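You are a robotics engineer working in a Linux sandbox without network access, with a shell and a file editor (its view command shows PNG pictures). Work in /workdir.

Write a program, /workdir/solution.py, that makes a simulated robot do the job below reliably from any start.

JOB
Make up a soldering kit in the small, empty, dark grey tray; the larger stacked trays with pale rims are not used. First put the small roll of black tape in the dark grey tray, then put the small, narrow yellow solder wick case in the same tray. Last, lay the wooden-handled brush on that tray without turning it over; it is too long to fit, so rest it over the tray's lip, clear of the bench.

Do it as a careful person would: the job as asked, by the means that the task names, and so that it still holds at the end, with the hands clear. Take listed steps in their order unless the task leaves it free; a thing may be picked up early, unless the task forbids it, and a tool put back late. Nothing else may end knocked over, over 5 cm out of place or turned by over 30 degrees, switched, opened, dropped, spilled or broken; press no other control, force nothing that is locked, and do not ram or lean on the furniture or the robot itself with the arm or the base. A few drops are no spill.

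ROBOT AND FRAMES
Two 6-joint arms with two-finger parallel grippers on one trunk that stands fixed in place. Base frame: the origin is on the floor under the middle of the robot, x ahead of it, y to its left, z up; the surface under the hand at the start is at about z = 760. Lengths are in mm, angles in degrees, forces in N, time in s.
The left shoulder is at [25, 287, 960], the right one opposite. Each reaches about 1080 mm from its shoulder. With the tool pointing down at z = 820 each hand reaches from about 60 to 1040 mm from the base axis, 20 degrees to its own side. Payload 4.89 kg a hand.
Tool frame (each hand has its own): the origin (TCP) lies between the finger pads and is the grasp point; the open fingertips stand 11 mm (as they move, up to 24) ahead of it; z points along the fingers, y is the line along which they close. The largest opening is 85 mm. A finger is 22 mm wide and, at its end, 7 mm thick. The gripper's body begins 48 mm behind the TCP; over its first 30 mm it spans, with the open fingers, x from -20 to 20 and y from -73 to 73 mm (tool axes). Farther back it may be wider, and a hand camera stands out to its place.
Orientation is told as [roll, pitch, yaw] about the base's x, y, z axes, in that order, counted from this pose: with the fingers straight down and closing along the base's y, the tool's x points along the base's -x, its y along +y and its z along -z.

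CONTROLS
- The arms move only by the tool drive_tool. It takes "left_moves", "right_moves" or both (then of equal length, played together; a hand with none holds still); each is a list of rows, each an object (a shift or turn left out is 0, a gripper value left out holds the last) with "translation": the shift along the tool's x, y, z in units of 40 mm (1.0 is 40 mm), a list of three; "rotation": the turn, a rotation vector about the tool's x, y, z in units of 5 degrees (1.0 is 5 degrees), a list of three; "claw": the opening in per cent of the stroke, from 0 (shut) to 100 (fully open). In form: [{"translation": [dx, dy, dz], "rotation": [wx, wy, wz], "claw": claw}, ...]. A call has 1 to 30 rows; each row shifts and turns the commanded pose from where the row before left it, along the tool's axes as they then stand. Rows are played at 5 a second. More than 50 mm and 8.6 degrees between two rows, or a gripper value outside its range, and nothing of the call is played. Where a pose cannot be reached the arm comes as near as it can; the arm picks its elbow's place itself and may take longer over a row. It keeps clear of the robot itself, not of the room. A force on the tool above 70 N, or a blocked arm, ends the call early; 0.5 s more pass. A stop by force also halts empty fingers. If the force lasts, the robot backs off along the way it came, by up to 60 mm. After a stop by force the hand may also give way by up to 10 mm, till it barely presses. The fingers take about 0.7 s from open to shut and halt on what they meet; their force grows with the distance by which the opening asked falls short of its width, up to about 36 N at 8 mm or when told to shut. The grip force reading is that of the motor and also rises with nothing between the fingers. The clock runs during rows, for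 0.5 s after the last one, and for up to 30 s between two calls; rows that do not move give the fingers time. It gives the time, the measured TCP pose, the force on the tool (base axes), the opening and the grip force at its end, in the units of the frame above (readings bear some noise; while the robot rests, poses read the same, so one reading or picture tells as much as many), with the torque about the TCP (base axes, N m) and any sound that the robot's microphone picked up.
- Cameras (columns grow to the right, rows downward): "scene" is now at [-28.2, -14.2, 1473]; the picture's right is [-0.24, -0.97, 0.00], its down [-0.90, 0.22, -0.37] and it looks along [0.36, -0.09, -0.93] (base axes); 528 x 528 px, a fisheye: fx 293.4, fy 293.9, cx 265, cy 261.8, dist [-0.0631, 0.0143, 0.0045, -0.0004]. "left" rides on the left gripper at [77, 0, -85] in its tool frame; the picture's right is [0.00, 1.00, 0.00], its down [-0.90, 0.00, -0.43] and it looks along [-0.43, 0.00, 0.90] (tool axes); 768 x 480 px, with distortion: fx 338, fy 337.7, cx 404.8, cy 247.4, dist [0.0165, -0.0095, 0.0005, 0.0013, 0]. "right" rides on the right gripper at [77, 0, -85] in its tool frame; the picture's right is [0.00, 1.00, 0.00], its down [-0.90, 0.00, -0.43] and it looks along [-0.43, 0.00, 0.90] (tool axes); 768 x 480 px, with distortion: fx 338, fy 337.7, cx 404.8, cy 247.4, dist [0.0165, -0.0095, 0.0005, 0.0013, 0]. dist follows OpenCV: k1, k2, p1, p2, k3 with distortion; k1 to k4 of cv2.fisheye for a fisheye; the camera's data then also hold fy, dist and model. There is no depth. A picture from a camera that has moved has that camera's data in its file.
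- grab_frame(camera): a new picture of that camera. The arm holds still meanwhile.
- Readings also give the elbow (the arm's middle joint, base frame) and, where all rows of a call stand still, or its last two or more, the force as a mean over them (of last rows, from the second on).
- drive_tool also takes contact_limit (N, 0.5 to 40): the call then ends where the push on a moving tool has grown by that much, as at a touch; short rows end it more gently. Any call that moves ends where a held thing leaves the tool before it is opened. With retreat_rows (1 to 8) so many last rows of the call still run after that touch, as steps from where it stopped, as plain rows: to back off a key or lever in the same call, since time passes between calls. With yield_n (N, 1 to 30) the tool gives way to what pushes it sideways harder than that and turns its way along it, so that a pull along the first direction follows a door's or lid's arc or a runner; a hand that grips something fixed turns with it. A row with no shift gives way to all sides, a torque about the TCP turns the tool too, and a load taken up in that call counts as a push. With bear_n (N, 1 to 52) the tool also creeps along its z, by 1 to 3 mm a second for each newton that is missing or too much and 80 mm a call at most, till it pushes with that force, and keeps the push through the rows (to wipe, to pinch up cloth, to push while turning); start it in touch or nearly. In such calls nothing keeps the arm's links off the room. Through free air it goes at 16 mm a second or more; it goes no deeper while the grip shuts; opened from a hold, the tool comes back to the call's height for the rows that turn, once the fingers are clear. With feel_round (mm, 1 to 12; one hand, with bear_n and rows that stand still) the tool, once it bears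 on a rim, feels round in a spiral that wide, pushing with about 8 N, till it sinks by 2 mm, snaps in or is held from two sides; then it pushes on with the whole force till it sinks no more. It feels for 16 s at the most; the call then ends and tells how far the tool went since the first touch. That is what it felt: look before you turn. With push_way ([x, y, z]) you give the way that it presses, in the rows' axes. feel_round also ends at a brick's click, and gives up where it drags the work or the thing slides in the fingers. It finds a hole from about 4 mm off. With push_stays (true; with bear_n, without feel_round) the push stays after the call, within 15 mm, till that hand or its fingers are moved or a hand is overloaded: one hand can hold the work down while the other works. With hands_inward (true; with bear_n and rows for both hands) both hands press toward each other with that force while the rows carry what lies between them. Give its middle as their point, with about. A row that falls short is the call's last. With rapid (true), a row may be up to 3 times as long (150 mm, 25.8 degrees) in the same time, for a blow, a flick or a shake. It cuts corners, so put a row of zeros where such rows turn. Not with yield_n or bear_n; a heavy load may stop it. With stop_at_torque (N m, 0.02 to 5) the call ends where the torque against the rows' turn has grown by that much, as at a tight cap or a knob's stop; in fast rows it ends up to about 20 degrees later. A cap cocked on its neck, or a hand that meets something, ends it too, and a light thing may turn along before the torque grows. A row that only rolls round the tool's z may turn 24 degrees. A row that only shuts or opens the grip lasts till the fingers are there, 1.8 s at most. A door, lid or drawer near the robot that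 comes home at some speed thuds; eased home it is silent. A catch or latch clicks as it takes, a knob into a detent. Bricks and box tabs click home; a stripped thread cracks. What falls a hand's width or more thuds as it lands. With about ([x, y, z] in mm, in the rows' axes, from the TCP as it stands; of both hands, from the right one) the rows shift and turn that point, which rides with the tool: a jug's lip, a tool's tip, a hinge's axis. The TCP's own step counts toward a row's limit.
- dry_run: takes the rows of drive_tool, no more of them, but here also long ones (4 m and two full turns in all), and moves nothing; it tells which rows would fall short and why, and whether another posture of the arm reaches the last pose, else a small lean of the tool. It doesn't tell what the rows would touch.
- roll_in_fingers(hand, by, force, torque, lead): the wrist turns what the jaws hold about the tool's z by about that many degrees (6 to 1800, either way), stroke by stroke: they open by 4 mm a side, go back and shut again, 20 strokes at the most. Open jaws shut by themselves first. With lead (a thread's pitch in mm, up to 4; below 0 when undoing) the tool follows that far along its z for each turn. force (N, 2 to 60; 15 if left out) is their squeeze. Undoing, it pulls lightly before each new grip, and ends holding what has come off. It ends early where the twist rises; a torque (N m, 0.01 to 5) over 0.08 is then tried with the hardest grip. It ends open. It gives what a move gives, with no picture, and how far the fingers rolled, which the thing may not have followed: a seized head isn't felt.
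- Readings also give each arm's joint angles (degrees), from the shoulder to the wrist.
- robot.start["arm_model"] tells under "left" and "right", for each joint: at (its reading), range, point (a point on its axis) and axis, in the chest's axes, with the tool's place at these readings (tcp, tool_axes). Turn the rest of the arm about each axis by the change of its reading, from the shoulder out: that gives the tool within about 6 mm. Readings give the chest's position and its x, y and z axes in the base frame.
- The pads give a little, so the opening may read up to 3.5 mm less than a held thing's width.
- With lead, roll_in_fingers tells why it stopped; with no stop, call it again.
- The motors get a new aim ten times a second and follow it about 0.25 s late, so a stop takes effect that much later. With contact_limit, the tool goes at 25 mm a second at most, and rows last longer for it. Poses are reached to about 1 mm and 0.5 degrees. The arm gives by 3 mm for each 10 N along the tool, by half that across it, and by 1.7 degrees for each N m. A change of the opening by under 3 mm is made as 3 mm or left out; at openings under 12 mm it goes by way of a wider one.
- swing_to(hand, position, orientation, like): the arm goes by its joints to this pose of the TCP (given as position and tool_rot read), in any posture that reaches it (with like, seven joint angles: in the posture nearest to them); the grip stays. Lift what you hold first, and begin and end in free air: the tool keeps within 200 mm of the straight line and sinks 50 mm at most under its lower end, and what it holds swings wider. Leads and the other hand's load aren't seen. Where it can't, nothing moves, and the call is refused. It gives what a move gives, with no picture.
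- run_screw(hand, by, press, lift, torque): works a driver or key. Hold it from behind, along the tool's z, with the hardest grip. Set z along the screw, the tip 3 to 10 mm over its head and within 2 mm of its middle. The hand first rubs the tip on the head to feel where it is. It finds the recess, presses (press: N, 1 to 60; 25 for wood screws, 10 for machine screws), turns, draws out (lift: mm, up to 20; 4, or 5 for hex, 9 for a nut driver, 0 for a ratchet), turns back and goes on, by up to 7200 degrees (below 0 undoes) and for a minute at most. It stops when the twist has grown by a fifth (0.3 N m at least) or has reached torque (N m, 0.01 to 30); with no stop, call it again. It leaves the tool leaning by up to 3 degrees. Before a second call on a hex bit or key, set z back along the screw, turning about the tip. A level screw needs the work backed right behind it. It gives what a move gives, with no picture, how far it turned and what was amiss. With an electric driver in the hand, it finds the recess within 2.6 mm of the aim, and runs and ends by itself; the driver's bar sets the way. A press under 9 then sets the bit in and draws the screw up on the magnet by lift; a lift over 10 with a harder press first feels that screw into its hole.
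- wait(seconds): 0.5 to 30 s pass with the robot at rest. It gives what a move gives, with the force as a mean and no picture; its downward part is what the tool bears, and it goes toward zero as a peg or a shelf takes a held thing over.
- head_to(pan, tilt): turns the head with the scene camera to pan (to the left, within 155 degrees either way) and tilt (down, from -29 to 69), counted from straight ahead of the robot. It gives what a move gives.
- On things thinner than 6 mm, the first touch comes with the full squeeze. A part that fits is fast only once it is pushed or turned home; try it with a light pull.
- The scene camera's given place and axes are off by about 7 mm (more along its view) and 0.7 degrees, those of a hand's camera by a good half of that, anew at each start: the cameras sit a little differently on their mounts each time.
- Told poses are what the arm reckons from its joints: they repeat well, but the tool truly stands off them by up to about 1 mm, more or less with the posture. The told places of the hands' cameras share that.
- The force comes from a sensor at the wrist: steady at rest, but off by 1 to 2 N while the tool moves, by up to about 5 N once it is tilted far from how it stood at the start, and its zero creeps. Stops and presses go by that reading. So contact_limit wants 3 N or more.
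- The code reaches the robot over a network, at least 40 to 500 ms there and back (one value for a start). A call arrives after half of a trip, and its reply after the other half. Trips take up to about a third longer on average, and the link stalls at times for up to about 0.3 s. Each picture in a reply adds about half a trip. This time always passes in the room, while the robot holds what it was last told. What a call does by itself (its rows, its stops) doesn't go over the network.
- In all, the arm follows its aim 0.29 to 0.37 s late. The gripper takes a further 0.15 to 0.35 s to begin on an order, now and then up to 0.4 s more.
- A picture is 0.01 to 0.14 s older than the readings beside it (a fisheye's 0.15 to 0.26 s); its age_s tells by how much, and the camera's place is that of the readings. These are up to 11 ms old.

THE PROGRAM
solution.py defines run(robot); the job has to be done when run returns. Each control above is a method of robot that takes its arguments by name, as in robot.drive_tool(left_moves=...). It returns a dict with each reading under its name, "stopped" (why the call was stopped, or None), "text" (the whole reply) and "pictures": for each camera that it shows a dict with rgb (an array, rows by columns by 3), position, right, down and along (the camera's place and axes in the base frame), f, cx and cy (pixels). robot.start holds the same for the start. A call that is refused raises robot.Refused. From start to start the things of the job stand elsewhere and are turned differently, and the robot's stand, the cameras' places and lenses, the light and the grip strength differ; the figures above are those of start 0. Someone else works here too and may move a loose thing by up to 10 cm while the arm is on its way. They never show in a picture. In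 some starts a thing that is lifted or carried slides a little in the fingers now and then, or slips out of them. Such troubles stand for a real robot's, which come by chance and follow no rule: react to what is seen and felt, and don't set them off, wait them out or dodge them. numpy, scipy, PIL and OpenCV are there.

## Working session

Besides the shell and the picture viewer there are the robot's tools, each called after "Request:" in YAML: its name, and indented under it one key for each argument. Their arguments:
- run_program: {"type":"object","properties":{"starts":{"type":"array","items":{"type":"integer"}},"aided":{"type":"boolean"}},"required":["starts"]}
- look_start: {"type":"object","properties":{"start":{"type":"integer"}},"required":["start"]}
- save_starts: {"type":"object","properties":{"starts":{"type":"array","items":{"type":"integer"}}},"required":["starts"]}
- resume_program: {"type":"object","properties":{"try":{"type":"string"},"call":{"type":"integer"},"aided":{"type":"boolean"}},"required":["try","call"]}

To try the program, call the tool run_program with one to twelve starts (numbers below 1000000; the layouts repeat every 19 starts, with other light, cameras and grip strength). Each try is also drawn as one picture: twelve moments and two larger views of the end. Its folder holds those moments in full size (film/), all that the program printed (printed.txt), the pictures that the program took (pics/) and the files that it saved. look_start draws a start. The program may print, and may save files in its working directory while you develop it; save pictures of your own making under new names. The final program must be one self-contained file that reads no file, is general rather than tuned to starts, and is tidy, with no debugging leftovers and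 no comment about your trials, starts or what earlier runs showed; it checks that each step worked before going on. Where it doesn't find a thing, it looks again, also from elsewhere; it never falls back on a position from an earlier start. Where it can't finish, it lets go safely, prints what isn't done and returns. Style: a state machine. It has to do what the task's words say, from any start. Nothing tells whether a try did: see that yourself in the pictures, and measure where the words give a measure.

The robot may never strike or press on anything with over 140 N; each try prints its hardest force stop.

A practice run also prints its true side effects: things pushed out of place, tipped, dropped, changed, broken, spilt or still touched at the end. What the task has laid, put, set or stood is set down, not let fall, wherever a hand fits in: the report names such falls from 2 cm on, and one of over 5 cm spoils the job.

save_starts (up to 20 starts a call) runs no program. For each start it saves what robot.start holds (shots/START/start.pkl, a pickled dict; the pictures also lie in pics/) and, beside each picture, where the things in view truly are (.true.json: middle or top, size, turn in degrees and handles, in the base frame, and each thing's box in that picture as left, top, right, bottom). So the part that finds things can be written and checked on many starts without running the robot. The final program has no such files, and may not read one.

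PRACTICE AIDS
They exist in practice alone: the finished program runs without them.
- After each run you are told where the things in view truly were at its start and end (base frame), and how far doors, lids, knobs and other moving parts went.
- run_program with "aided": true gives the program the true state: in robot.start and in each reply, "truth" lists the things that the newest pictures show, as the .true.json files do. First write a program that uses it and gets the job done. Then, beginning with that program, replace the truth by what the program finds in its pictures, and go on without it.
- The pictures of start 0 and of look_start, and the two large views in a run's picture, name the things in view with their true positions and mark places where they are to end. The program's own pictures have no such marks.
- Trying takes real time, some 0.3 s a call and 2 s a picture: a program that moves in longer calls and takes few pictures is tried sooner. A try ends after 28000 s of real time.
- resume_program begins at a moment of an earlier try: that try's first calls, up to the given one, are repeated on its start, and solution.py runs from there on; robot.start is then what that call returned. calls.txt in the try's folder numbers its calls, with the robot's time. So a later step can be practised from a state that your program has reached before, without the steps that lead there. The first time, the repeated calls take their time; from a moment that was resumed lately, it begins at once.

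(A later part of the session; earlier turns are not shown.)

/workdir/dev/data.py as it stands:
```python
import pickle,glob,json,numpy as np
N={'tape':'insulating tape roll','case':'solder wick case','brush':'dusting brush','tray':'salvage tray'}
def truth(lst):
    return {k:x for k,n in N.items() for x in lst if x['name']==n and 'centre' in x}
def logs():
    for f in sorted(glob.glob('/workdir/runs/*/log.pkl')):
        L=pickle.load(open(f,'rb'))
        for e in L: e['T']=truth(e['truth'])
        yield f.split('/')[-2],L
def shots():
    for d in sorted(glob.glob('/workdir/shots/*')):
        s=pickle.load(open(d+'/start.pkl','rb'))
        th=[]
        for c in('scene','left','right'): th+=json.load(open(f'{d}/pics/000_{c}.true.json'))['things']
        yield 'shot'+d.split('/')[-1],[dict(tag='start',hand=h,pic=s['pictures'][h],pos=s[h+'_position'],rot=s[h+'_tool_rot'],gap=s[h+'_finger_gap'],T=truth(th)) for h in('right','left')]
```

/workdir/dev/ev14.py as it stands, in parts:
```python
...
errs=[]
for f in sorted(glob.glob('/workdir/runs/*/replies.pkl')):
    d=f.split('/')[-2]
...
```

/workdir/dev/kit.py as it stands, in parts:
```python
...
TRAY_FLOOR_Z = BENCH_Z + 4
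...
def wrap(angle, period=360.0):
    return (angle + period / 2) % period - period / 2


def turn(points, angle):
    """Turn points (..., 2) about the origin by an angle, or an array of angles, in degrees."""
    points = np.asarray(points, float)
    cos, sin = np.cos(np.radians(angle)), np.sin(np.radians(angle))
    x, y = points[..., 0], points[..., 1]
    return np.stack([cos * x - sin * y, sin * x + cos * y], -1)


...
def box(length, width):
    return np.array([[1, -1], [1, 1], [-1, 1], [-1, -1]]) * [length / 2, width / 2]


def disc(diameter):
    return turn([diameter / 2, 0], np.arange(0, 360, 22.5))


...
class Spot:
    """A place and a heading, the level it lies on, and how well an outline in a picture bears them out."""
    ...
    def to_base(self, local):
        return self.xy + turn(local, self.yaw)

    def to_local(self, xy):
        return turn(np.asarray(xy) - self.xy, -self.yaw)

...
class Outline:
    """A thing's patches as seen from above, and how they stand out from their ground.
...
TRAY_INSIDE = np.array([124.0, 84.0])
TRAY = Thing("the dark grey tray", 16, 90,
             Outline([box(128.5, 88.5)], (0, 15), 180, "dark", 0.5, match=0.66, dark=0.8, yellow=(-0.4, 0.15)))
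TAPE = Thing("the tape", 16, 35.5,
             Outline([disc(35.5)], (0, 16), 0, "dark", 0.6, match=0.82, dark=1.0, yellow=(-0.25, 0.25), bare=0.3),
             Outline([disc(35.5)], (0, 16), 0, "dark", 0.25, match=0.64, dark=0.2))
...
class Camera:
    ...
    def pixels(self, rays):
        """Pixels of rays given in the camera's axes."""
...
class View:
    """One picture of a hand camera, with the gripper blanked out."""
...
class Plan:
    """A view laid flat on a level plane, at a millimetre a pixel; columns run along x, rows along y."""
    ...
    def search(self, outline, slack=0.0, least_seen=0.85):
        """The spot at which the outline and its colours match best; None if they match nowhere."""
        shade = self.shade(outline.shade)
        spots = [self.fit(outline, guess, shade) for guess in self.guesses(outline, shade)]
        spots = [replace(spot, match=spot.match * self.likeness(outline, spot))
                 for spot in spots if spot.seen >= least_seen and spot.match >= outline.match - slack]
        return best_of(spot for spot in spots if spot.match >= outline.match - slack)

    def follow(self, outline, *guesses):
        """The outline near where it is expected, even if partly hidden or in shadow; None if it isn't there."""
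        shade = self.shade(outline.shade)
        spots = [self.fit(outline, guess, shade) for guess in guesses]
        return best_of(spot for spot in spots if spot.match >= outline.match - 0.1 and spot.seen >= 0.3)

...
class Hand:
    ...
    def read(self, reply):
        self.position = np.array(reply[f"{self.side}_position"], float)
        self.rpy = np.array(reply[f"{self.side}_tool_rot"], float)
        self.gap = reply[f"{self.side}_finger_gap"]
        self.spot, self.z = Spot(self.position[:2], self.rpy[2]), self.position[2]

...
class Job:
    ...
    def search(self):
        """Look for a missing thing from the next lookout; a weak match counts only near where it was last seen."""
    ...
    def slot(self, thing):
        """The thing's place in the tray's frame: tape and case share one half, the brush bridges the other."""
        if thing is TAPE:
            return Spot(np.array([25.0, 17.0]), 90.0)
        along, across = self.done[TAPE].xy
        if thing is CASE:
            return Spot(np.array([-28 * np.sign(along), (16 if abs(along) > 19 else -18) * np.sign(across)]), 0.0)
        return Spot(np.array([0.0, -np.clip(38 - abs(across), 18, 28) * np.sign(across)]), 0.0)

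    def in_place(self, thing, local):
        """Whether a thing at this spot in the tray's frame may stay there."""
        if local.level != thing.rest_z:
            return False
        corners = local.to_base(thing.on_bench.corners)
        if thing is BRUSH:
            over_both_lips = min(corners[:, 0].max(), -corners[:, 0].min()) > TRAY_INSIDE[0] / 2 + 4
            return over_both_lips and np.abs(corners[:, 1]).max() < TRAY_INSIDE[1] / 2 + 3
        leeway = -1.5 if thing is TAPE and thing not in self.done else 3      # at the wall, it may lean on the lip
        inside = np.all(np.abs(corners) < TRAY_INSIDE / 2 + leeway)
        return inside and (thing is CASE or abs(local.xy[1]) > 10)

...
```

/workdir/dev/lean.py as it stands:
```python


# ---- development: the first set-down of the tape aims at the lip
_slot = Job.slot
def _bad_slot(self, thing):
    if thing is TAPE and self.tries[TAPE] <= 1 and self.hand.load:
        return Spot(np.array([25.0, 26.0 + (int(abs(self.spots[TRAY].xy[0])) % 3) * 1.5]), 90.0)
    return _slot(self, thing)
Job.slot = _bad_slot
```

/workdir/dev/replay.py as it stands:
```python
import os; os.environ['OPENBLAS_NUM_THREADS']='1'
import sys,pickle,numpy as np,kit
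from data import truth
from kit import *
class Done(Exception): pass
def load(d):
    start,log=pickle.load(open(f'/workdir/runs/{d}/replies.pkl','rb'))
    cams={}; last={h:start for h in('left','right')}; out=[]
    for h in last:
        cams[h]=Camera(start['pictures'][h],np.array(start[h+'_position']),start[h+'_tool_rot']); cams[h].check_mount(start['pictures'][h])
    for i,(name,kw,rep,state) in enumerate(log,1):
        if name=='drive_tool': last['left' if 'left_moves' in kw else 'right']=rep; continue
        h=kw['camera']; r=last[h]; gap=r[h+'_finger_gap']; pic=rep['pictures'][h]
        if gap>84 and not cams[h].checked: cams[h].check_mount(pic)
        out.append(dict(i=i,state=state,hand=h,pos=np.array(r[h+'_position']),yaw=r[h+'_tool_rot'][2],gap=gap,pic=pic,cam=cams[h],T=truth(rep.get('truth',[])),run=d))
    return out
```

```bash
cd /workdir/dev; cp kit.py ../solution.py; for s in 6106 101 102 103; do echo == $s; python tr.py 015_start$s 19 62 | cut -c1-230; done; cat > ev15.py <<'E'
import sys,numpy as np,cv2
from replay import load
from kit import *
tiles=[]
for d in sys.argv[1:]:
    for e in load(d):
        if e['state']!='inspect' or 'tape' not in e['T'] or e['i']<10: continue
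        T=e['T']; v=View(e['cam'],e['pic'],e['gap']); c=np.array(T['tray']['centre'][:2],float)
        tr=Plan(v,c,190).search(TRAY.on_bench,least_seen=.5)
        if not tr: continue
        if abs(wrap(tr.yaw-T['tray']['yaw']))>90: tr=replace(tr,yaw=tr.yaw+180)
        pl=Plan(v,tr.xy,90,TRAY_FLOOR_Z,tr.to_base(box(*(TRAY_INSIDE-2))))
        s=pl.search(TAPE.on_tray,0,least_seen=.55)
        tl=turn(np.subtract(T['tape']['centre'][:2],c),-T['tray']['yaw'])
        print(d,e['i'],'true',tl.round(1),'tilt',T['tape']['tilt'],'eye',tr.to_local(v.origin[:2]).round(),'meas',s and (tr.to_local(s.xy).round(1),round(float(s.match),2),round(float(s.seen),2)))
        px=v.camera.pixels((np.array([*c,768.])-v.origin)@v.axes.T).astype(int)
        im=e['pic']['rgb'][max(px[1]-75,0):px[1]+75,px[0]-90:px[0]+90]
        im=np.uint8(255*(cv2.resize(im,(360,300),interpolation=cv2.INTER_CUBIC)/255.)**.55)
        cv2.putText(im,f"{d[4:]} {e['i']} t{T['tape']['tilt']}",(3,14),0,.5,(255,0,0),1); tiles.append(im)
while len(tiles)%4: tiles.append(tiles[0]*0)
cv2.imwrite('z.png',np.vstack([np.hstack(tiles[i:i+4]) for i in range(0,len(tiles),4)])[...,::-1])
E
python ev15.py 015_start6106 015_start101 015_start102 015_start103
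```

```text
== 6106
20 carry -> SET_DOWN tape r [ 511 -292 818] -129 gap 35 ([495, -497], 0, 760, 1.0, 1.0) ('held', 0.3) || tape [512, -292, 803] y-118 t0 L[24, 24]
24 set_down -> CARRY tape r [ 511 -294 799] 49 gap 35 ([495, -497], 0, 760, 1.0, 1.0) ('held', 0.3) || STOP z799 F[0, 0, 1] ; tape [511, -295, 784] y62 t0 L[23, 27]
27 carry -> SET_DOWN tape r [ 507 -295 819] 50 gap 34 ([495, -497], 0, 760, 1.0, 1.0) ('held', 0.3) || tape [507, -295, 804] y49 t0 L[26, 30]
31 set_down -> CARRY tape r [ 506 -295. 799] 50 gap 34 ([495, -497], 0, 760, 1.0, 1.0) ('held', 0.3) || STOP z800 F[0, 0, 1] ; tape [507, -295, 784] y49 t0 L[26, 30]
34 carry -> SET_DOWN tape r [ 507. -295 819] 50 gap 34 ([495, -497], 0, 760, 1.0, 1.0) ('held', 0.3) || tape [507, -296, 809] y50 t0 L[25, 30]
41 set_down -> INSPECT dark r [ 507 -295 939] 50 gap 41 ([545, -288], 140, 760, 0.99, 0.39) || STOP z795 F[0, 0, 2] ; tape [507, -295, 784] y50 t0 L[26, 30]
43 inspect -> LOCATE tape r [ 545 -289 939] -28 gap 85 ([511, -293], 0, 764, 0.89, 0.77) || tape [509, -293, 778] y50 t23 L[26, 27]
45 locate -> REACH tape r [ 512. -293. 939] -29 gap 85 ([511, -293], 0, 764, 1.0, 0.78) || 
52 reach -> GRIP tape r [ 513. -289 788. ] 44 gap 45 ([510, -291], 0, 764, 0.84, 1.0) || 
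54 grip -> CARRY tape r [ 512 -289 819] 44 gap 34 ([510, -291], 0, 764, 0.84, 1.0) ('held', -3.8) || 
56 carry -> SET_DOWN tape r [ 518 -283 819] 50 gap 34 ([510, -291], 0, 764, 0.84, 1.0) ('held', -3.8) || tape [515, -288, 811] y56 t24 L[24, 19]
== 101
20 carry -> SET_DOWN tape r [458 -86 819] -63 gap 35 ([524, -297], 0, 760, 1.0, 1.0) ('held', -0.5) || tape [459, -87, 803] y-145 t0 L[-24, -28]
24 set_down -> CARRY tape r [459 -85 800] -63 gap 35 ([524, -297], 0, 760, 1.0, 1.0) ('held', -0.5) || STOP z800 F[0, 0, 2] ; tape [459, -86, 784] y-145 t0 L[-24, -29]
27 carry -> SET_DOWN tape r [459 -86 820] -63 gap 35 ([524, -297], 0, 760, 1.0, 1.0) ('held', -0.5) || tape [460, -87, 804] y-145 t0 L[-25, -28]
31 set_down -> CARRY tape r [458 -85 800] -63 gap 35 ([524, -297], 0, 760, 1.0, 1.0) ('held', -0.5) || STOP z800 F[0, 0, 1] ; tape [459, -86, 784] y-146 t0 L[-24, -29]
34 carry -> SET_DOWN tape r [458 -86 819] -63 gap 35 ([524, -297], 0, 760, 1.0, 1.0) ('held', -0.5) || tape [459, -87, 804] y-146 t0 L[-24, -28]
41 set_down -> INSPECT dark r [458 -86 939] -63 gap 43 ([449, -122], 26, 760, 1.0, 0.41) || STOP z800 F[1, -1, 2] ; tape [459, -86, 784] y-145 t0 L[-24, -29]
43 inspect -> LOCATE tape r [ 449 -122 939] -15 gap 85 ([463, -89], 0, 764, 1.0, 0.83) || tape [462, -88, 778] y-147 t22 L[-26, -26]
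45 locate -> REACH tape r [463 -89 940. ] -11 gap 85 ([462, -90], 0, 764, 1.0, 0.83) || 
52 reach -> GRIP tape r [462 -93 787] -86 gap 42 ([461, -89], 0, 764, 1.0, 1.0) || 
54 grip -> CARRY tape r [461 -93 819] -86 gap 37 ([461, -89], 0, 764, 1.0, 1.0) ('held', -3.7) || 
56 carry -> SET_DOWN tape r [ 465 -100 819. ] -63 gap 37 ([461, -89], 0, 764, 1.0, 1.0) ('held', -3.7) || tape [464, -96, 810] y-125 t21 L[-24, -17] ; tray [450, -122, 768] y-154 t0 L[0, 0]
== 102
20 carry -> SET_DOWN tape r [ 507 -293 819] -129 gap 35 ([493, -496], 0, 760, 1.0, 1.0) ('held', 0.1) || tape [507, -294, 803] y-117 t0 L[27, 29]
24 set_down -> CARRY tape r [ 508 -293 800] -128 gap 35 ([493, -496], 0, 760, 1.0, 1.0) ('held', 0.1) || STOP z801 F[0, 0, 0] ; tape [508, -294, 784] y-116 t1 L[26, 28]
27 carry -> SET_DOWN tape r [ 508 -293 820] -129 gap 35 ([493, -496], 0, 760, 1.0, 1.0) ('held', 0.1) || tape [508, -294, 804] y-117 t0 L[26, 28]
31 set_down -> CARRY tape r [ 508 -293 800] -128 gap 35 ([493, -496], 0, 760, 1.0, 1.0) ('held', 0.1) || STOP z801 F[1, 0, 0] ; tape [508, -294, 784] y-116 t1 L[26, 28]
34 carry -> SET_DOWN tape r [ 508 -293 821] -129 gap 35 ([493, -496], 0, 760, 1.0, 1.0) ('held', 0.1) || tape [508, -294, 805] y-117 t0 L[26, 28]
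41 set_down -> INSPECT dark r [ 507 -294 939] -129 gap 43 ([544, -288], 141, 760, 1.0, 0.68) || STOP z801 F[0, -1, 1] ; tape [507, -295, 784] y-117 t0 L[26, 30]
43 inspect -> LOCATE solde r [ 545 -287 940] -27 gap 85 ([611, -112], 86, 760, 1.0, 1.0) || tape [511, -292, 778] y-113 t21 L[25, 25]
45 locate -> REACH solde r [ 611. -112 940] -93 gap 85 ([609, -112], 87, 760, 1.0, 1.0) || 
52 reach -> GRIP solde r [ 610 -111 785] -92 gap 29 ([610, -111], 87, 760, 1.0, 1.0) || 
54 grip -> CARRY solde r [ 610 -111 820] -92 gap 10 ([610, -111], 87, 760, 1.0, 1.0) ('held', -0.1) || 
56 carry -> SET_DOWN solde r [ 555 -320 821] -40 gap 10 ([610, -111], 87, 760, 1.0, 1.0) ('held', -0.1) || case [556, -321, 800] y140 t0 L[-28, 18]
== 103
20 carry -> SET_DOWN tape r [383 -60 818] 10 gap 34 ([554, -187], 0, 760, 1.0, 1.0) ('held', 0.3) || tape [385, -60, 804] y151 t0 L[26, 27]
24 set_down -> CARRY tape r [383 -60 799. ] 10 gap 34 ([554, -187], 0, 760, 1.0, 1.0) ('held', 0.3) || STOP z799 F[0, 0, 0] ; tape [386, -60, 784] y152 t2 L[25, 26]
27 carry -> SET_DOWN tape r [384. -60 818] 10 gap 34 ([554, -187], 0, 760, 1.0, 1.0) ('held', 0.3) || tape [386, -60, 803] y152 t3 L[25, 26]
31 set_down -> CARRY tape r [383 -60 798] 10 gap 34 ([554, -187], 0, 760, 1.0, 1.0) ('held', 0.3) || STOP z799 F[0, 0, 1] ; tape [385, -60, 783] y152 t2 L[26, 27]
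34 carry -> SET_DOWN tape r [383 -60 819] 10 gap 34 ([554, -187], 0, 760, 1.0, 1.0) ('held', 0.3) || tape [385, -60, 804] y152 t3 L[26, 27]
41 set_down -> INSPECT dark r [383 -61 940] 10 gap 43 ([416, -80], 100, 760, 1.0, 0.45) || STOP z799 F[0, 0, 1] ; tape [385, -60, 783] y152 t3 L[26, 27]
43 inspect -> LOCATE solde r [416 -79 940] -10 gap 85 ([630, -62], 164, 760, 1.0, 1.0) || tape [387, -59, 778] y151 t21 L[26, 24]
45 locate -> REACH solde r [630 -62 940] -16 gap 85 ([631, -61], 163, 760, 1.0, 1.0) || 
52 reach -> GRIP solde r [631. -61 785. ] -16 gap 29 ([630, -61], 163, 760, 1.0, 1.0) || 
54 grip -> CARRY solde r [630 -61 820] -16 gap 10 ([630, -61], 163, 760, 1.0, 1.0) ('held', 0.0) || 
56 carry -> SET_DOWN solde r [ 404 -110 820] -79 gap 10 ([630, -61], 163, 760, 1.0, 1.0) ('held', 0.0) || case [405, -112, 800] y-79 t0 L[-29, 17]
015_start6106 43 true [25.8 26.8] tilt 23 eye [83. 14.] meas (array([24.1, 25.4]), 0.87, 0.78)
015_start6106 65 true [26.  21.9] tilt 0 eye [83. 15.] meas (array([25.9, 22.5]), 0.99, 0.81)
015_start6106 87 true [26.  21.9] tilt 0 eye [81. 15.] meas (array([25.9, 22.4]), 0.99, 0.83)
015_start6106 111 true [26.  21.9] tilt 0 eye [77. 19.] meas (array([27.9, 16.1]), 0.78, 1.0)
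015_start101 43 true [-26.1 -26.2] tilt 22 eye [ 60. -51.] meas (array([-27.6, -24.1]), 1.0, 0.83)
015_start101 65 true [-25.3 -22.2] tilt 0 eye [ 60. -51.] meas (array([-25.5, -21.1]), 1.0, 0.95)
015_start101 87 true [-25.3 -22.2] tilt 0 eye [ 60. -50.] meas (array([-25.3, -21.5]), 1.0, 0.94)
015_start101 109 true [-25.3 -22.2] tilt 0 eye [ 61. -50.] meas (array([-25.5, -21.3]), 1.0, 0.95)
015_start102 43 true [24.9 24.8] tilt 21 eye [72. 12.] meas (array([24.1, 22.9]), 0.77, 0.81)
015_start102 65 true [24.9 24.8] tilt 21 eye [71. 12.] meas (array([24.1, 22.9]), 0.79, 0.81)
015_start102 89 true [24.9 24.8] tilt 21 eye [82. 12.] meas (array([29.8, 18. ]), 0.83, 1.0)
015_start103 43 true [26.1 24.5] tilt 21 eye [23. 68.] meas (array([25.5, 22.5]), 0.91, 0.91)
015_start103 65 true [26.1 24.5] tilt 21 eye [22. 68.] meas (array([25.4, 22.5]), 0.89, 0.89)
015_start103 88 true [26.1 24.5] tilt 21 eye [33. 71.] meas (array([25.5, 22.4]), 0.91, 0.91)
```

View /workdir/dev/z.png

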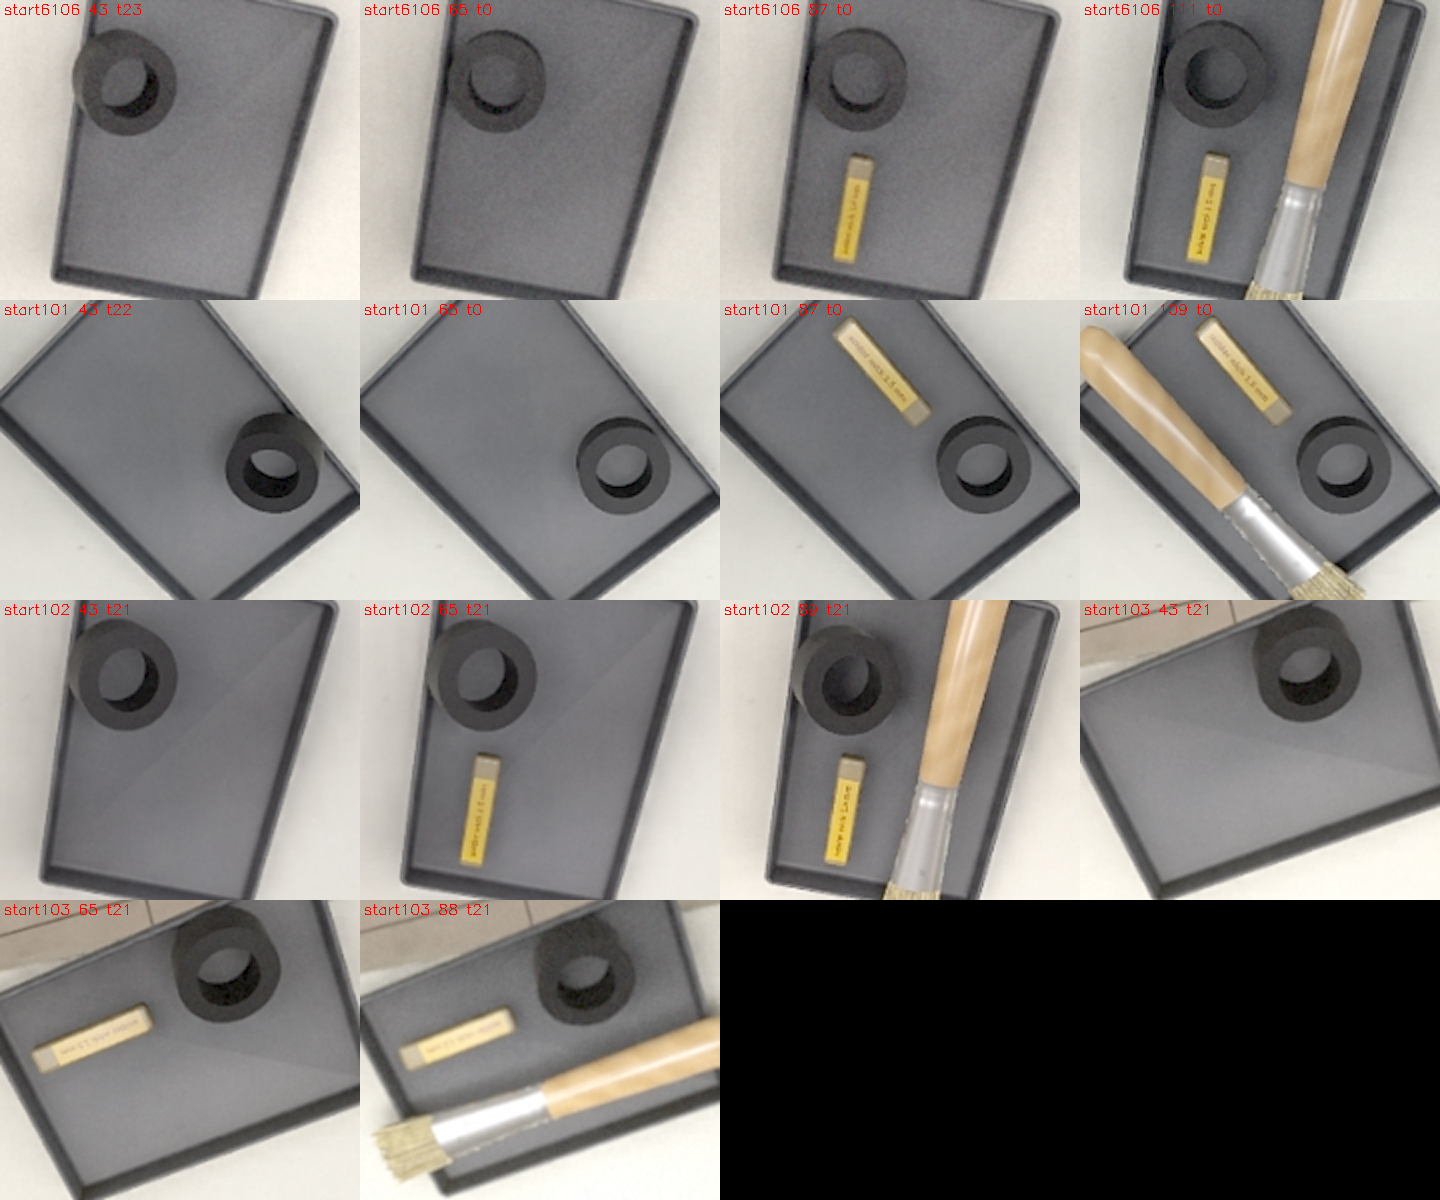

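```bash
cd /workdir/dev; cat > ev16.py <<'E'
import glob,numpy as np
from replay import load
from kit import *
R=[]
for f in sorted(glob.glob('/workdir/runs/00[89]*/replies.pkl')):
    d=f.split('/')[-2]; got=False
    for e in load(d):
        if e['state']!='inspect' or 'tape' not in e['T'] or e['T']['tape']['centre'][2]<771 or got: continue
        T=e['T']; v=View(e['cam'],e['pic'],e['gap']); c=np.array(T['tray']['centre'][:2],float)
        tr=Plan(v,c,190).search(TRAY.on_bench,least_seen=.5)
        if not tr: continue
        s=Plan(v,tr.xy,90,TRAY_FLOOR_Z,tr.to_base(box(*(TRAY_INSIDE-2)))).search(TAPE.on_tray,0,least_seen=.55)
        tl=turn(np.subtract(T['tape']['centre'][:2],c),-T['tray']['yaw']); got=True
        R.append((abs(tl[1]),abs(tr.to_local(s.xy)[1]) if s else np.nan))
R=np.array(R); print('true',np.sort(R[:,0]).round(1)); print('meas',np.sort(R[:,1]).round(1)); print('err',np.sort(R[:,1]-R[:,0]).round(1))
E
python ev16.py
python - <<'E'
s=open('/workdir/dev/kit.py').read()
def rep(a,b):
    global s
    assert s.count(a)==1,a
    s=s.replace(a,b)
rep("Spot(np.array([25.0, 17.0]), 90.0)","Spot(np.array([25.0, 16.0]), 90.0)")
rep("leeway = -1.5 if thing is TAPE and thing not in self.done else 3      # at the wall, it may lean on the lip","leeway = -3.5 if thing is TAPE and thing not in self.done else 3      # near the wall, it may lean on the lip")
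open('/workdir/dev/kit.py','w').write(s)
E
cat kit.py tail.py lean.py > ../solution.py; awk '{ if (length>m) m=length } END {print m}' kit.py
```

```text
true [18.1 18.1 18.1 18.4 18.4 18.4 18.4 18.5 18.7 18.7 18.7 18.7 18.7 18.7
 18.9 19.  19.  19.4 19.5 19.6 20.1 20.3 20.4 23.3]
meas [11.6 12.4 18.2 18.4 18.4 18.4 18.5 18.5 18.7 18.7 18.8 18.9 19.  19.
 19.1 19.2 19.3 19.3 19.7 19.7 19.8 19.9 23.6  nan]
err [-7.2 -5.6 -0.6 -0.5 -0.4 -0.4 -0.4 -0.4 -0.4 -0.1 -0.   0.1  0.1  0.2
  0.3  0.3  0.3  0.3  0.3  0.4  0.4  0.5  0.6  nan]
117
```

Request:
run_program:
  starts: [102,103,104,105,106]
  aided: true

```text
start 102: the program ran to its end; ended at 264 s after 134 calls; force stops 0; side effects: none; picture: runs/016_start102/film.png
truly, at the start (base frame, mm): insulating tape roll middle [495.0, -497.0, 768.0], turned -32.0 degrees; salvage tray top [546.0, -289.0, 764.0], turned 140.0 degrees; solder wick case middle [612.0, -112.0, 764.0], turned 87.0 degrees; dusting brush middle [576.0, 379.0, 766.0], turned 115.0 degrees; salvage tray middle [546.0, -289.0, 768.0], turned 140.0 degrees; flux carton middle [676.0, 135.0, 782.0], turned 82.0 degrees; foam-lined tray middle [730.0, -548.0, 766.0], turned 97.0 degrees; foam-lined tray middle [753.0, -546.0, 778.0], turned 94.0 degrees; glue carton middle [685.0, 243.0, 781.0], turned 85.0 degrees; rosin lid middle [663.0, -172.0, 803.0], turned 90.0 degrees; mini computer middle [510.0, -682.0, 779.0], turned 90.0 degrees; gel pen middle [807.0, 151.0, 815.0], turned 84.0 degrees; ballpoint pen middle [819.0, 157.0, 827.0], turned 89.0 degrees; rosin pot middle [663.0, -172.0, 779.0], turned 90.0 degrees; coin buzzer middle [678.0, -187.0, 762.0], turned 90.0 degrees; pen cup middle [801.0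, 164.0, 790.0], turned 90.0 degrees
truly, at the end (base frame, mm): insulating tape roll middle [517.0, -286.0, 772.0], turned -113.0 degrees; salvage tray top [546.0, -289.0, 764.0], turned 140.0 degrees; solder wick case middle [558.0, -321.0, 768.0], turned 141.0 degrees; dusting brush middle [558.0, -272.0, 781.0], turned -39.0 degrees; salvage tray middle [546.0, -289.0, 768.0], turned 140.0 degrees; video cord middle [400.0, -767.0, 850.0]; mini computer middle [510.0, -682.0, 779.0], turned 90.0 degrees
truly, parts that move: multimeter dial turns from 0 (shut) to 180 (open) degrees: 0 at the start, 0 to 0 on the way, 0 at the end; parts box lid turns from 0 (shut) to 175 (open) degrees: -0 at the start, -0 to -0 on the way, -0 at the end
the tape: in place
the solder wick case: in place
the brush: in place

start 103: the program ran to its end; ended at 308 s after 163 calls; force stops 0; side effects: none; picture: runs/016_start103/film.png
truly, at the start (base frame, mm): insulating tape roll middle [556.0, -188.0, 768.0], turned 121.0 degrees; salvage tray top [416.0, -80.0, 764.0], turned 101.0 degrees; solder wick case middle [633.0, -62.0, 764.0], turned -17.0 degrees; dusting brush middle [518.0, 275.0, 766.0], turned 49.0 degrees; salvage tray middle [416.0, -80.0, 768.0], turned 101.0 degrees; flux carton middle [676.0, 185.0, 782.0], turned 82.0 degrees; glue carton middle [685.0, 293.0, 781.0], turned 85.0 degrees; gel pen middle [807.0, 201.0, 815.0], turned 84.0 degrees; ballpoint pen middle [819.0, 207.0, 827.0], turned 89.0 degrees; pen cup middle [801.0, 214.0, 790.0], turned 90.0 degrees; red test lead middle [834.0, 316.0, 821.0]; black test lead middle [792.0, 390.0, 832.0]; multimeter dial middle [715.0, 476.0, 926.0], turned to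 0.0 degrees (shut 0.0, open 180.0); rosin lid middle [663.0, -122.0, 803.0], turned 90.0 degrees; multimeter middle [711.0, 476.0, 908.0], turned 89.0 degrees; soldering tip cleaner middle [759.0, 400.0, 788.0], turned 72.0 degrees
truly, at the end (base frame, mm): insulating tape roll middle [394.0, -59.0, 772.0], turned 174.0 degrees; salvage tray top [415.0, -81.0, 764.0], turned 101.0 degrees; solder wick case middle [405.0, -113.0, 768.0], turned -79.0 degrees; dusting brush middle [436.0, -78.0, 781.0], turned -79.0 degrees; salvage tray middle [415.0, -81.0, 768.0], turned 101.0 degrees; video cord middle [400.0, -717.0, 850.0]; mini computer middle [510.0, -632.0, 779.0], turned 90.0 degrees; monitor middle [485.0, -840.0, 974.0], turned 90.0 degrees
truly, parts that move: multimeter dial turns from 0 (shut) to 180 (open) degrees: 0 at the start, 0 to 0 on the way, 0 at the end; parts box lid turns from 0 (shut) to 175 (open) degrees: -0 at the start, -0 to -0 on the way, -0 at the end
the brush slipped out of the fingers; looking again
the brush slipped out of the fingers; looking again
the tape: in place
the solder wick case: in place
the brush: in place

start 104: the program ran to its end; ended at 231 s after 111 calls; force stops 0; side effects: none; picture: runs/016_start104/film.png
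truly, at the start (base frame, mm): insulating tape roll middle [435.0, 8.0, 768.0], turned -69.0 degrees; salvage tray top [625.0, 63.0, 764.0], turned 18.0 degrees; solder wick case middle [580.0, -293.0, 764.0], turned -179.0 degrees; dusting brush middle [497.0, 297.0, 766.0], turned 98.0 degrees; salvage tray middle [625.0, 63.0, 768.0], turned 18.0 degrees; rosin lid middle [663.0, -72.0, 803.0], turned 90.0 degrees; multimeter dial middle [715.0, 525.0, 926.0], turned to 0.0 degrees (shut 0.0, open 180.0); multimeter middle [711.0, 526.0, 908.0], turned 89.0 degrees; rosin pot middle [663.0, -72.0, 779.0], turned 90.0 degrees; glue carton middle [685.0, 343.0, 781.0], turned 85.0 degrees; flux carton middle [676.0, 235.0, 782.0], turned 82.0 degrees; coin buzzer middle [678.0, -87.0, 762.0], turned 90.0 degrees; ballpoint pen middle [819.0, 257.0, 827.0], turned 89.0 degrees; gel pen middle [807.0, 251.0, 815.0], turned 84.0 degrees; black test lead middle [792.0, 439.0, 832.0]; red test lead middle [834.0, 366.0, 821.0]
truly, at the end (base frame, mm): insulating tape roll middle [648.0, 89.0, 772.0], turned -141.0 degrees; salvage tray top [626.0, 64.0, 764.0], turned 18.0 degrees; solder wick case middle [596.0, 71.0, 768.0], turned -161.0 degrees; dusting brush middle [631.0, 43.0, 781.0], turned 18.0 degrees; salvage tray middle [626.0, 64.0, 768.0], turned 18.0 degrees; video cord middle [400.0, -667.0, 850.0]; monitor middle [485.0, -790.0, 974.0], turned 90.0 degrees; mini computer middle [510.0, -582.0, 779.0], turned 90.0 degrees
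truly, parts that move: multimeter dial turns from 0 (shut) to 180 (open) degrees: 0 at the start, 0 to 0 on the way, 0 at the end; parts box lid turns from 0 (shut) to 175 (open) degrees: -0 at the start, -0 to -0 on the way, -0 at the end
the tape: in place
the solder wick case: in place
the brush: in place

start 105: the program ran to its end; ended at 212 s after 110 calls; force stops 0; side effects: none; picture: runs/016_start105/film.png
truly, at the start (base frame, mm): insulating tape roll middle [510.0, -501.0, 768.0], turned -177.0 degrees; salvage tray top [439.0, -286.0, 764.0], turned -120.0 degrees; solder wick case middle [577.0, -276.0, 764.0], turned 146.0 degrees; dusting brush middle [616.0, 17.0, 766.0], turned -19.0 degrees; salvage tray middle [439.0, -286.0, 768.0], turned -120.0 degrees; video cord middle [400.0, -767.0, 850.0]; rosin lid middle [663.0, -172.0, 803.0], turned 90.0 degrees; mini computer middle [510.0, -682.0, 779.0], turned 90.0 degrees; rosin pot middle [663.0, -172.0, 779.0], turned 90.0 degrees; flux carton middle [676.0, 135.0, 782.0], turned 82.0 degrees; coin buzzer middle [678.0, -187.0, 762.0], turned 90.0 degrees; monitor middle [485.0, -890.0, 974.0], turned 90.0 degrees; gel pen middle [807.0, 151.0, 815.0], turned 84.0 degrees; ballpoint pen middle [819.0, 157.0, 827.0], turned 89.0 degrees; glue carton middle [685.0, 243.0, 781.0], turned 85.0 degrees; pen cup middle [801.0, 164.0, 790.0], turned 90.0 degrees
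truly, at the end (base frame, mm): insulating tape roll middle [436.0, -257.0, 772.0], turned -159.0 degrees; salvage tray top [439.0, -286.0, 764.0], turned -120.0 degrees; solder wick case middle [410.0, -304.0, 768.0], turned 59.0 degrees; dusting brush middle [456.0, -297.0, 781.0], turned 60.0 degrees; salvage tray middle [439.0, -286.0, 768.0], turned -120.0 degrees; video cord middle [400.0, -767.0, 850.0]; mini computer middle [510.0, -682.0, 779.0], turned 90.0 degrees
truly, parts that move: multimeter dial turns from 0 (shut) to 180 (open) degrees: 0 at the start, 0 to 0 on the way, 0 at the end; parts box lid turns from 0 (shut) to 175 (open) degrees: -0 at the start, -0 to -0 on the way, -0 at the end
the tape: in place
the solder wick case: in place
the brush: in place

start 106: the program ran to its end; ended at 214 s after 110 calls; force stops 0; side effects: none; picture: runs/016_start106/film.png
truly, at the start (base frame, mm): insulating tape roll middle [605.0, -237.0, 768.0], turned 112.0 degrees; salvage tray top [485.0, -172.0, 764.0], turned 39.0 degrees; solder wick case middle [618.0, -143.0, 764.0], turned 98.0 degrees; dusting brush middle [397.0, 112.0, 766.0], turned -96.0 degrees; salvage tray middle [485.0, -172.0, 768.0], turned 39.0 degrees; foam-lined tray middle [753.0, -546.0, 778.0], turned 94.0 degrees; foam-lined tray middle [730.0, -548.0, 766.0], turned 97.0 degrees; flux carton middle [676.0, 135.0, 782.0], turned 82.0 degrees; gel pen middle [807.0, 151.0, 815.0], turned 84.0 degrees; ballpoint pen middle [819.0, 157.0, 827.0], turned 89.0 degrees; rosin lid middle [663.0, -172.0, 803.0], turned 90.0 degrees; coin buzzer middle [678.0, -187.0, 762.0], turned 90.0 degrees; mouse cord middle [891.0, -552.0, 762.0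]; rosin pot middle [663.0, -172.0, 779.0], turned 90.0 degrees; pen cup middle [801.0, 164.0, 790.0], turned 90.0 degrees; gasket box middle [935.0, -354.0, 773.0], turned 107.0 degrees
truly, at the end (base frame, mm): insulating tape roll middle [496.0, -144.0, 772.0], turned 76.0 degrees; salvage tray top [485.0, -172.0, 764.0], turned 39.0 degrees; solder wick case middle [455.0, -176.0, 768.0], turned -141.0 degrees; dusting brush middle [501.0, -192.0, 781.0], turned -142.0 degrees; salvage tray middle [485.0, -172.0, 768.0], turned 39.0 degrees; video cord middle [400.0, -767.0, 850.0]; mini computer middle [510.0, -682.0, 779.0], turned 90.0 degrees
truly, parts that move: parts box lid turns from 0 (shut) to 175 (open) degrees: -0 at the start, -0 to -0 on the way, -0 at the end; multimeter dial turns from 0 (shut) to 180 (open) degrees: 0 at the start, 0 to 0 on the way, 0 at the end
the tape: in place
the solder wick case: in place
the brush: in place
```

```bash
cd /workdir/dev; cp kit.py ../solution.py; cat > mkin.py <<'E'
import glob,pickle,numpy as np
from replay import load
from kit import *
out=[]
for f in sorted(glob.glob('/workdir/runs/*/replies.pkl')):
    d=f.split('/')[-2]
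    for e in load(d):
        T=e['T']
        if e['state'] not in('inspect','locate','reach') or 'tray' not in T or 'tape' not in T: continue
        c=np.array(T['tray']['centre'][:2],float); tl=turn(np.subtract(T['tape']['centre'][:2],c),-T['tray']['yaw'])
        if np.any(np.abs(tl)>TRAY_INSIDE/2): continue
        if e['state']!='inspect' and np.linalg.norm(e['pos'][:2]-T['tape']['centre'][:2])>12: continue
        v=View(e['cam'],e['pic'],e['gap'])
        pl=Plan(v,c,190); tr=pl.follow(TRAY.on_bench,Spot(c,T['tray']['yaw']))
        if not tr: continue
        e['cam'].brightest=0; e['tray']=replace(tr,outline=None); e['tl']=tl; out.append(e)
print(len(out)); pickle.dump(out,open('intray.pkl','wb'))
E
python mkin.py; cat > ev17.py <<'E'
import pickle,numpy as np,cv2,sys
from kit import *
S=pickle.load(open('intray.pkl','rb')); tiles=[]; errs=[]
for e in S:
    T=e['T']; tr=e['tray']; tl=e['tl']
    if e['state']=='reach' or 10<T['tape']['tilt']<170: continue
    v=View(e['cam'],e['pic'],e['gap'])
    s=Plan(v,tr.xy,90,TRAY_FLOOR_Z,tr.to_base(box(*(TRAY_INSIDE-2)))).search(TAPE.on_tray,0,least_seen=.55)
    err=np.linalg.norm(tr.to_local(s.xy)-tl) if s else np.nan; errs.append(err)
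    if not err<3:
        print(e['run'],e['i'],e['state'],'true',tl.round(),'meas',s and (tr.to_local(s.xy).round(),round(float(s.match),2)))
        px=v.camera.pixels((np.array([*tr.to_base(tl),772.])-v.origin)@v.axes.T).astype(int)
        im=cv2.getRectSubPix(e['pic']['rgb'],(100,100),(float(px[0]),float(px[1])))
        im=np.uint8(255*(cv2.resize(im,(200,200),interpolation=cv2.INTER_CUBIC)/255.)**.5)
        cv2.putText(im,f"{e['run'][:3]}_{e['run'][9:]} {e['i']} {err:.0f}",(3,14),0,.5,(255,0,0),1); tiles.append(im)
errs=np.array(errs); print(len(errs),'none',np.isnan(errs).sum(),'>3',(errs>3).sum(),np.nanpercentile(errs,[50,90]))
while len(tiles)%7 or not tiles: tiles.append(np.zeros((200,200,3),np.uint8))
cv2.imwrite('z.png',np.vstack([np.hstack(tiles[i:i+7]) for i in range(0,len(tiles),7)])[...,::-1])
E
python ev17.py
```

```text
294
005_start23 74 inspect true [26. 21.] meas None
007_start55 217 inspect true [23. 23.] meas (array([24., 16.]), 0.78)
007_start55 228 inspect true [23. 24.] meas (array([24., 16.]), 0.79)
007_start55 239 inspect true [23. 24.] meas (array([24., 16.]), 0.8)
007_start55 250 inspect true [23. 24.] meas (array([24., 16.]), 0.77)
007_start55 261 inspect true [23. 24.] meas (array([24., 16.]), 0.8)
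007_start55 272 inspect true [23. 24.] meas (array([24., 16.]), 0.78)
007_start55 283 inspect true [23. 24.] meas (array([24., 16.]), 0.79)
008_start61 83 inspect true [25. 23.] meas (array([30., 20.]), 0.73)
008_start64 75 inspect true [25. 18.] meas (array([28., 13.]), 0.84)
009_start74 29 inspect true [24. 19.] meas None
009_start74 51 inspect true [24. 19.] meas None
009_start74 83 inspect true [24. 19.] meas (array([25., 12.]), 0.84)
009_start80 84 inspect true [25. 18.] meas None
014_start6106 89 inspect true [26. 18.] meas (array([30., 13.]), 0.69)
015_start6106 111 inspect true [26. 22.] meas (array([28., 16.]), 0.78)
210 none 4 >3 12 [0.56644223 1.06651772]
```

View /workdir/dev/z.png

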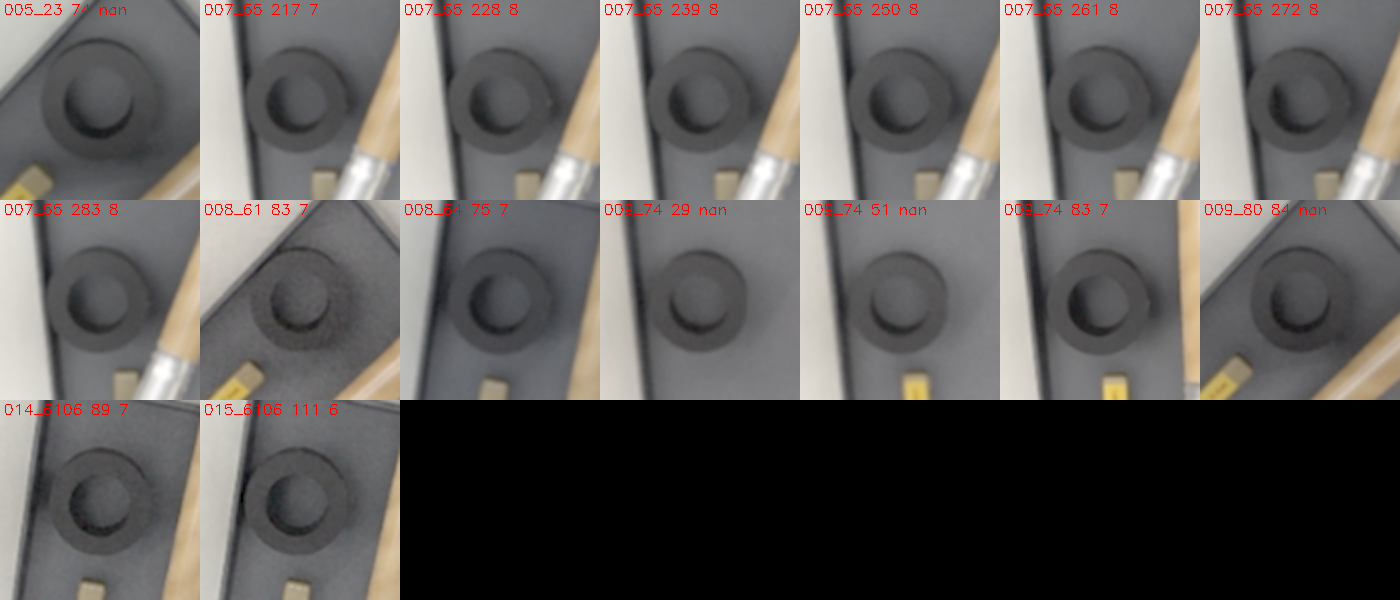

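```bash
cd /workdir/dev; cat > ev18.py <<'E'
import pickle,numpy as np,cv2,sys
from kit import *
S=pickle.load(open('intray.pkl','rb'))
P=[]
for e in S:
    T=e['T']; tr=e['tray']
    if e['state']=='reach' or 60<T['tape']['tilt']<120: continue
    v=View(e['cam'],e['pic'],e['gap'])
    P.append((e,Plan(v,tr.xy,90,TRAY_FLOOR_Z,tr.to_base(box(*(TRAY_INSIDE-2))))))
for hole in (0,20,21,22,23):
    o=Outline([disc(35.5)]+([disc(hole)[::-1]] if hole else []),(0,16),0,"dark",0.25,match=0.3,dark=0.1)
    R=[];Ln=[]
    for e,pl in P:
        s=pl.search(o,0,least_seen=.55); tr=e['tray']
        err=np.linalg.norm(tr.to_local(s.xy)-e['tl']) if s else 99
        if 10<e['T']['tape']['tilt']<170: Ln.append((round(abs(e['tl'][1])),s and round(abs(tr.to_local(s.xy)[1]),1),s and round(float(s.match),2)))
        else: R.append((err,s.match if s else 0))
    R=np.array(R); good=R[:,0]<3
    print('hole',hole,len(R),'bad',(~good).sum(),np.round(R[~good],2).tolist()[:6],'err',np.percentile(R[good,0],[50,90,100]).round(1),'match',np.percentile(R[good,1],[0,2,10,50]).round(2))
    print('    lean',[tuple(map(lambda x: x and float(x),l)) for l in Ln])
E
time python ev18.py
```

```text
hole 0 210 bad 14 [[6.31, 0.61], [7.17, 0.78], [7.76, 0.79], [7.75, 0.8], [8.05, 0.77], [7.75, 0.8]] err [0.5 0.9 2.3] match [0.6  0.65 0.75 0.94]
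    lean [(22.0, 21.5, 0.86), (26.0, 24.2, 1.0), (26.0, 23.7, 0.99), (25.0, 22.8, 0.77), (25.0, 22.8, 0.79), (25.0, 17.7, 0.83), (24.0, 22.5, 0.94), (24.0, 22.5, 0.89), (24.0, 22.2, 0.95), (27.0, 25.5, 0.87), (27.0, 25.8, 1.0), (28.0, 25.9, 0.91), (28.0, 25.9, 1.0), (25.0, 22.6, 0.99), (25.0, 23.2, 1.0), (26.0, 25.8, 1.0), (26.0, 24.5, 1.0), (26.0, 24.9, 1.0), (26.0, 24.9, 1.0), (26.0, 25.1, 1.0), (26.0, 25.2, 1.0)]
hole 20 210 bad 0 [] err [0.7 1.1 2.3] match [0.48 0.58 0.7  0.86]
    lean [(22.0, 23.0, 0.87), (26.0, 24.2, 0.83), (26.0, 23.2, 0.69), (25.0, 25.6, 0.8), (25.0, 25.6, 0.84), (25.0, 15.8, 0.52), (24.0, 25.3, 0.85), (24.0, 25.4, 0.85), (24.0, 23.8, 0.81), (27.0, 28.2, 0.82), (27.0, 28.4, 0.81), (28.0, 29.3, 0.78), (28.0, 28.9, 0.78), (25.0, 25.9, 0.83), (25.0, 24.9, 0.84), (26.0, 26.9, 0.9), (26.0, 26.9, 0.76), (26.0, 25.8, 0.83), (26.0, 25.6, 0.85), (26.0, 26.8, 0.79), (26.0, 26.9, 0.73)]
hole 21 210 bad 7 [[7.85, 0.65], [7.67, 0.68], [7.82, 0.69], [8.12, 0.68], [7.68, 0.64], [26.92, 0.44]] err [0.6 1.  1.7] match [0.47 0.52 0.66 0.83]
    lean [(22.0, 23.7, 0.84), (26.0, 24.2, 0.72), (26.0, 23.1, 0.61), (25.0, 26.4, 0.68), (25.0, 26.4, 0.69), (25.0, 15.8, 0.51), (24.0, 25.9, 0.81), (24.0, 26.0, 0.81), (24.0, 25.6, 0.76), (27.0, 28.3, 0.78), (27.0, 29.9, 0.81), (28.0, 30.0, 0.79), (28.0, 30.2, 0.81), (25.0, 26.2, 0.81), (25.0, 26.0, 0.85), (26.0, 27.0, 0.88), (26.0, 28.1, 0.69), (26.0, 26.2, 0.78), (26.0, 25.9, 0.79), (26.0, 25.5, 0.72), (26.0, 25.1, 0.58)]
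hole 22 210 bad 14 [[76.95, 0.54], [6.05, 0.55], [6.64, 0.67], [7.46, 0.65], [7.37, 0.69], [7.67, 0.61]] err [0.5 0.9 1.4] match [0.42 0.5  0.62 0.79]
    lean [(22.0, 24.1, 0.78), (26.0, 24.0, 0.65), (26.0, 23.4, 0.6), (25.0, 26.8, 0.66), (25.0, 26.8, 0.66), (25.0, 18.9, 0.56), (24.0, 26.4, 0.79), (24.0, 26.4, 0.78), (24.0, 26.1, 0.74), (27.0, 29.9, 0.82), (27.0, 30.3, 0.8), (28.0, 30.3, 0.78), (28.0, 30.8, 0.79), (25.0, 26.8, 0.78), (25.0, 26.7, 0.83), (26.0, 29.2, 0.82), (26.0, 29.9, 0.68), (26.0, 26.3, 0.76), (26.0, 26.0, 0.77), (26.0, 29.8, 0.75), (26.0, 25.1, 0.56)]
hole 23 210 bad 15 [[27.63, 0.45], [6.05, 0.55], [6.25, 0.6], [7.22, 0.61], [7.08, 0.6], [7.41, 0.61]] err [0.5 0.9 1.3] match [0.43 0.48 0.6  0.75]
    lean [(22.0, 24.9, 0.68), (26.0, 29.0, 0.71), (26.0, 28.7, 0.63), (25.0, 27.2, 0.64), (25.0, 27.2, 0.63), (25.0, 19.0, 0.54), (24.0, 26.8, 0.77), (24.0, 26.9, 0.77), (24.0, 26.6, 0.68), (27.0, 30.0, 0.83), (27.0, 30.4, 0.79), (28.0, 31.2, 0.75), (28.0, 30.9, 0.77), (25.0, 27.4, 0.76), (25.0, 27.8, 0.75), (26.0, 29.8, 0.82), (26.0, 29.9, 0.68), (26.0, 28.8, 0.67), (26.0, 26.3, 0.74), (26.0, 30.2, 0.75), (26.0, 30.1, 0.57)]
real	0m45.825s
user	0m45.225s
sys	0m0.772s
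```

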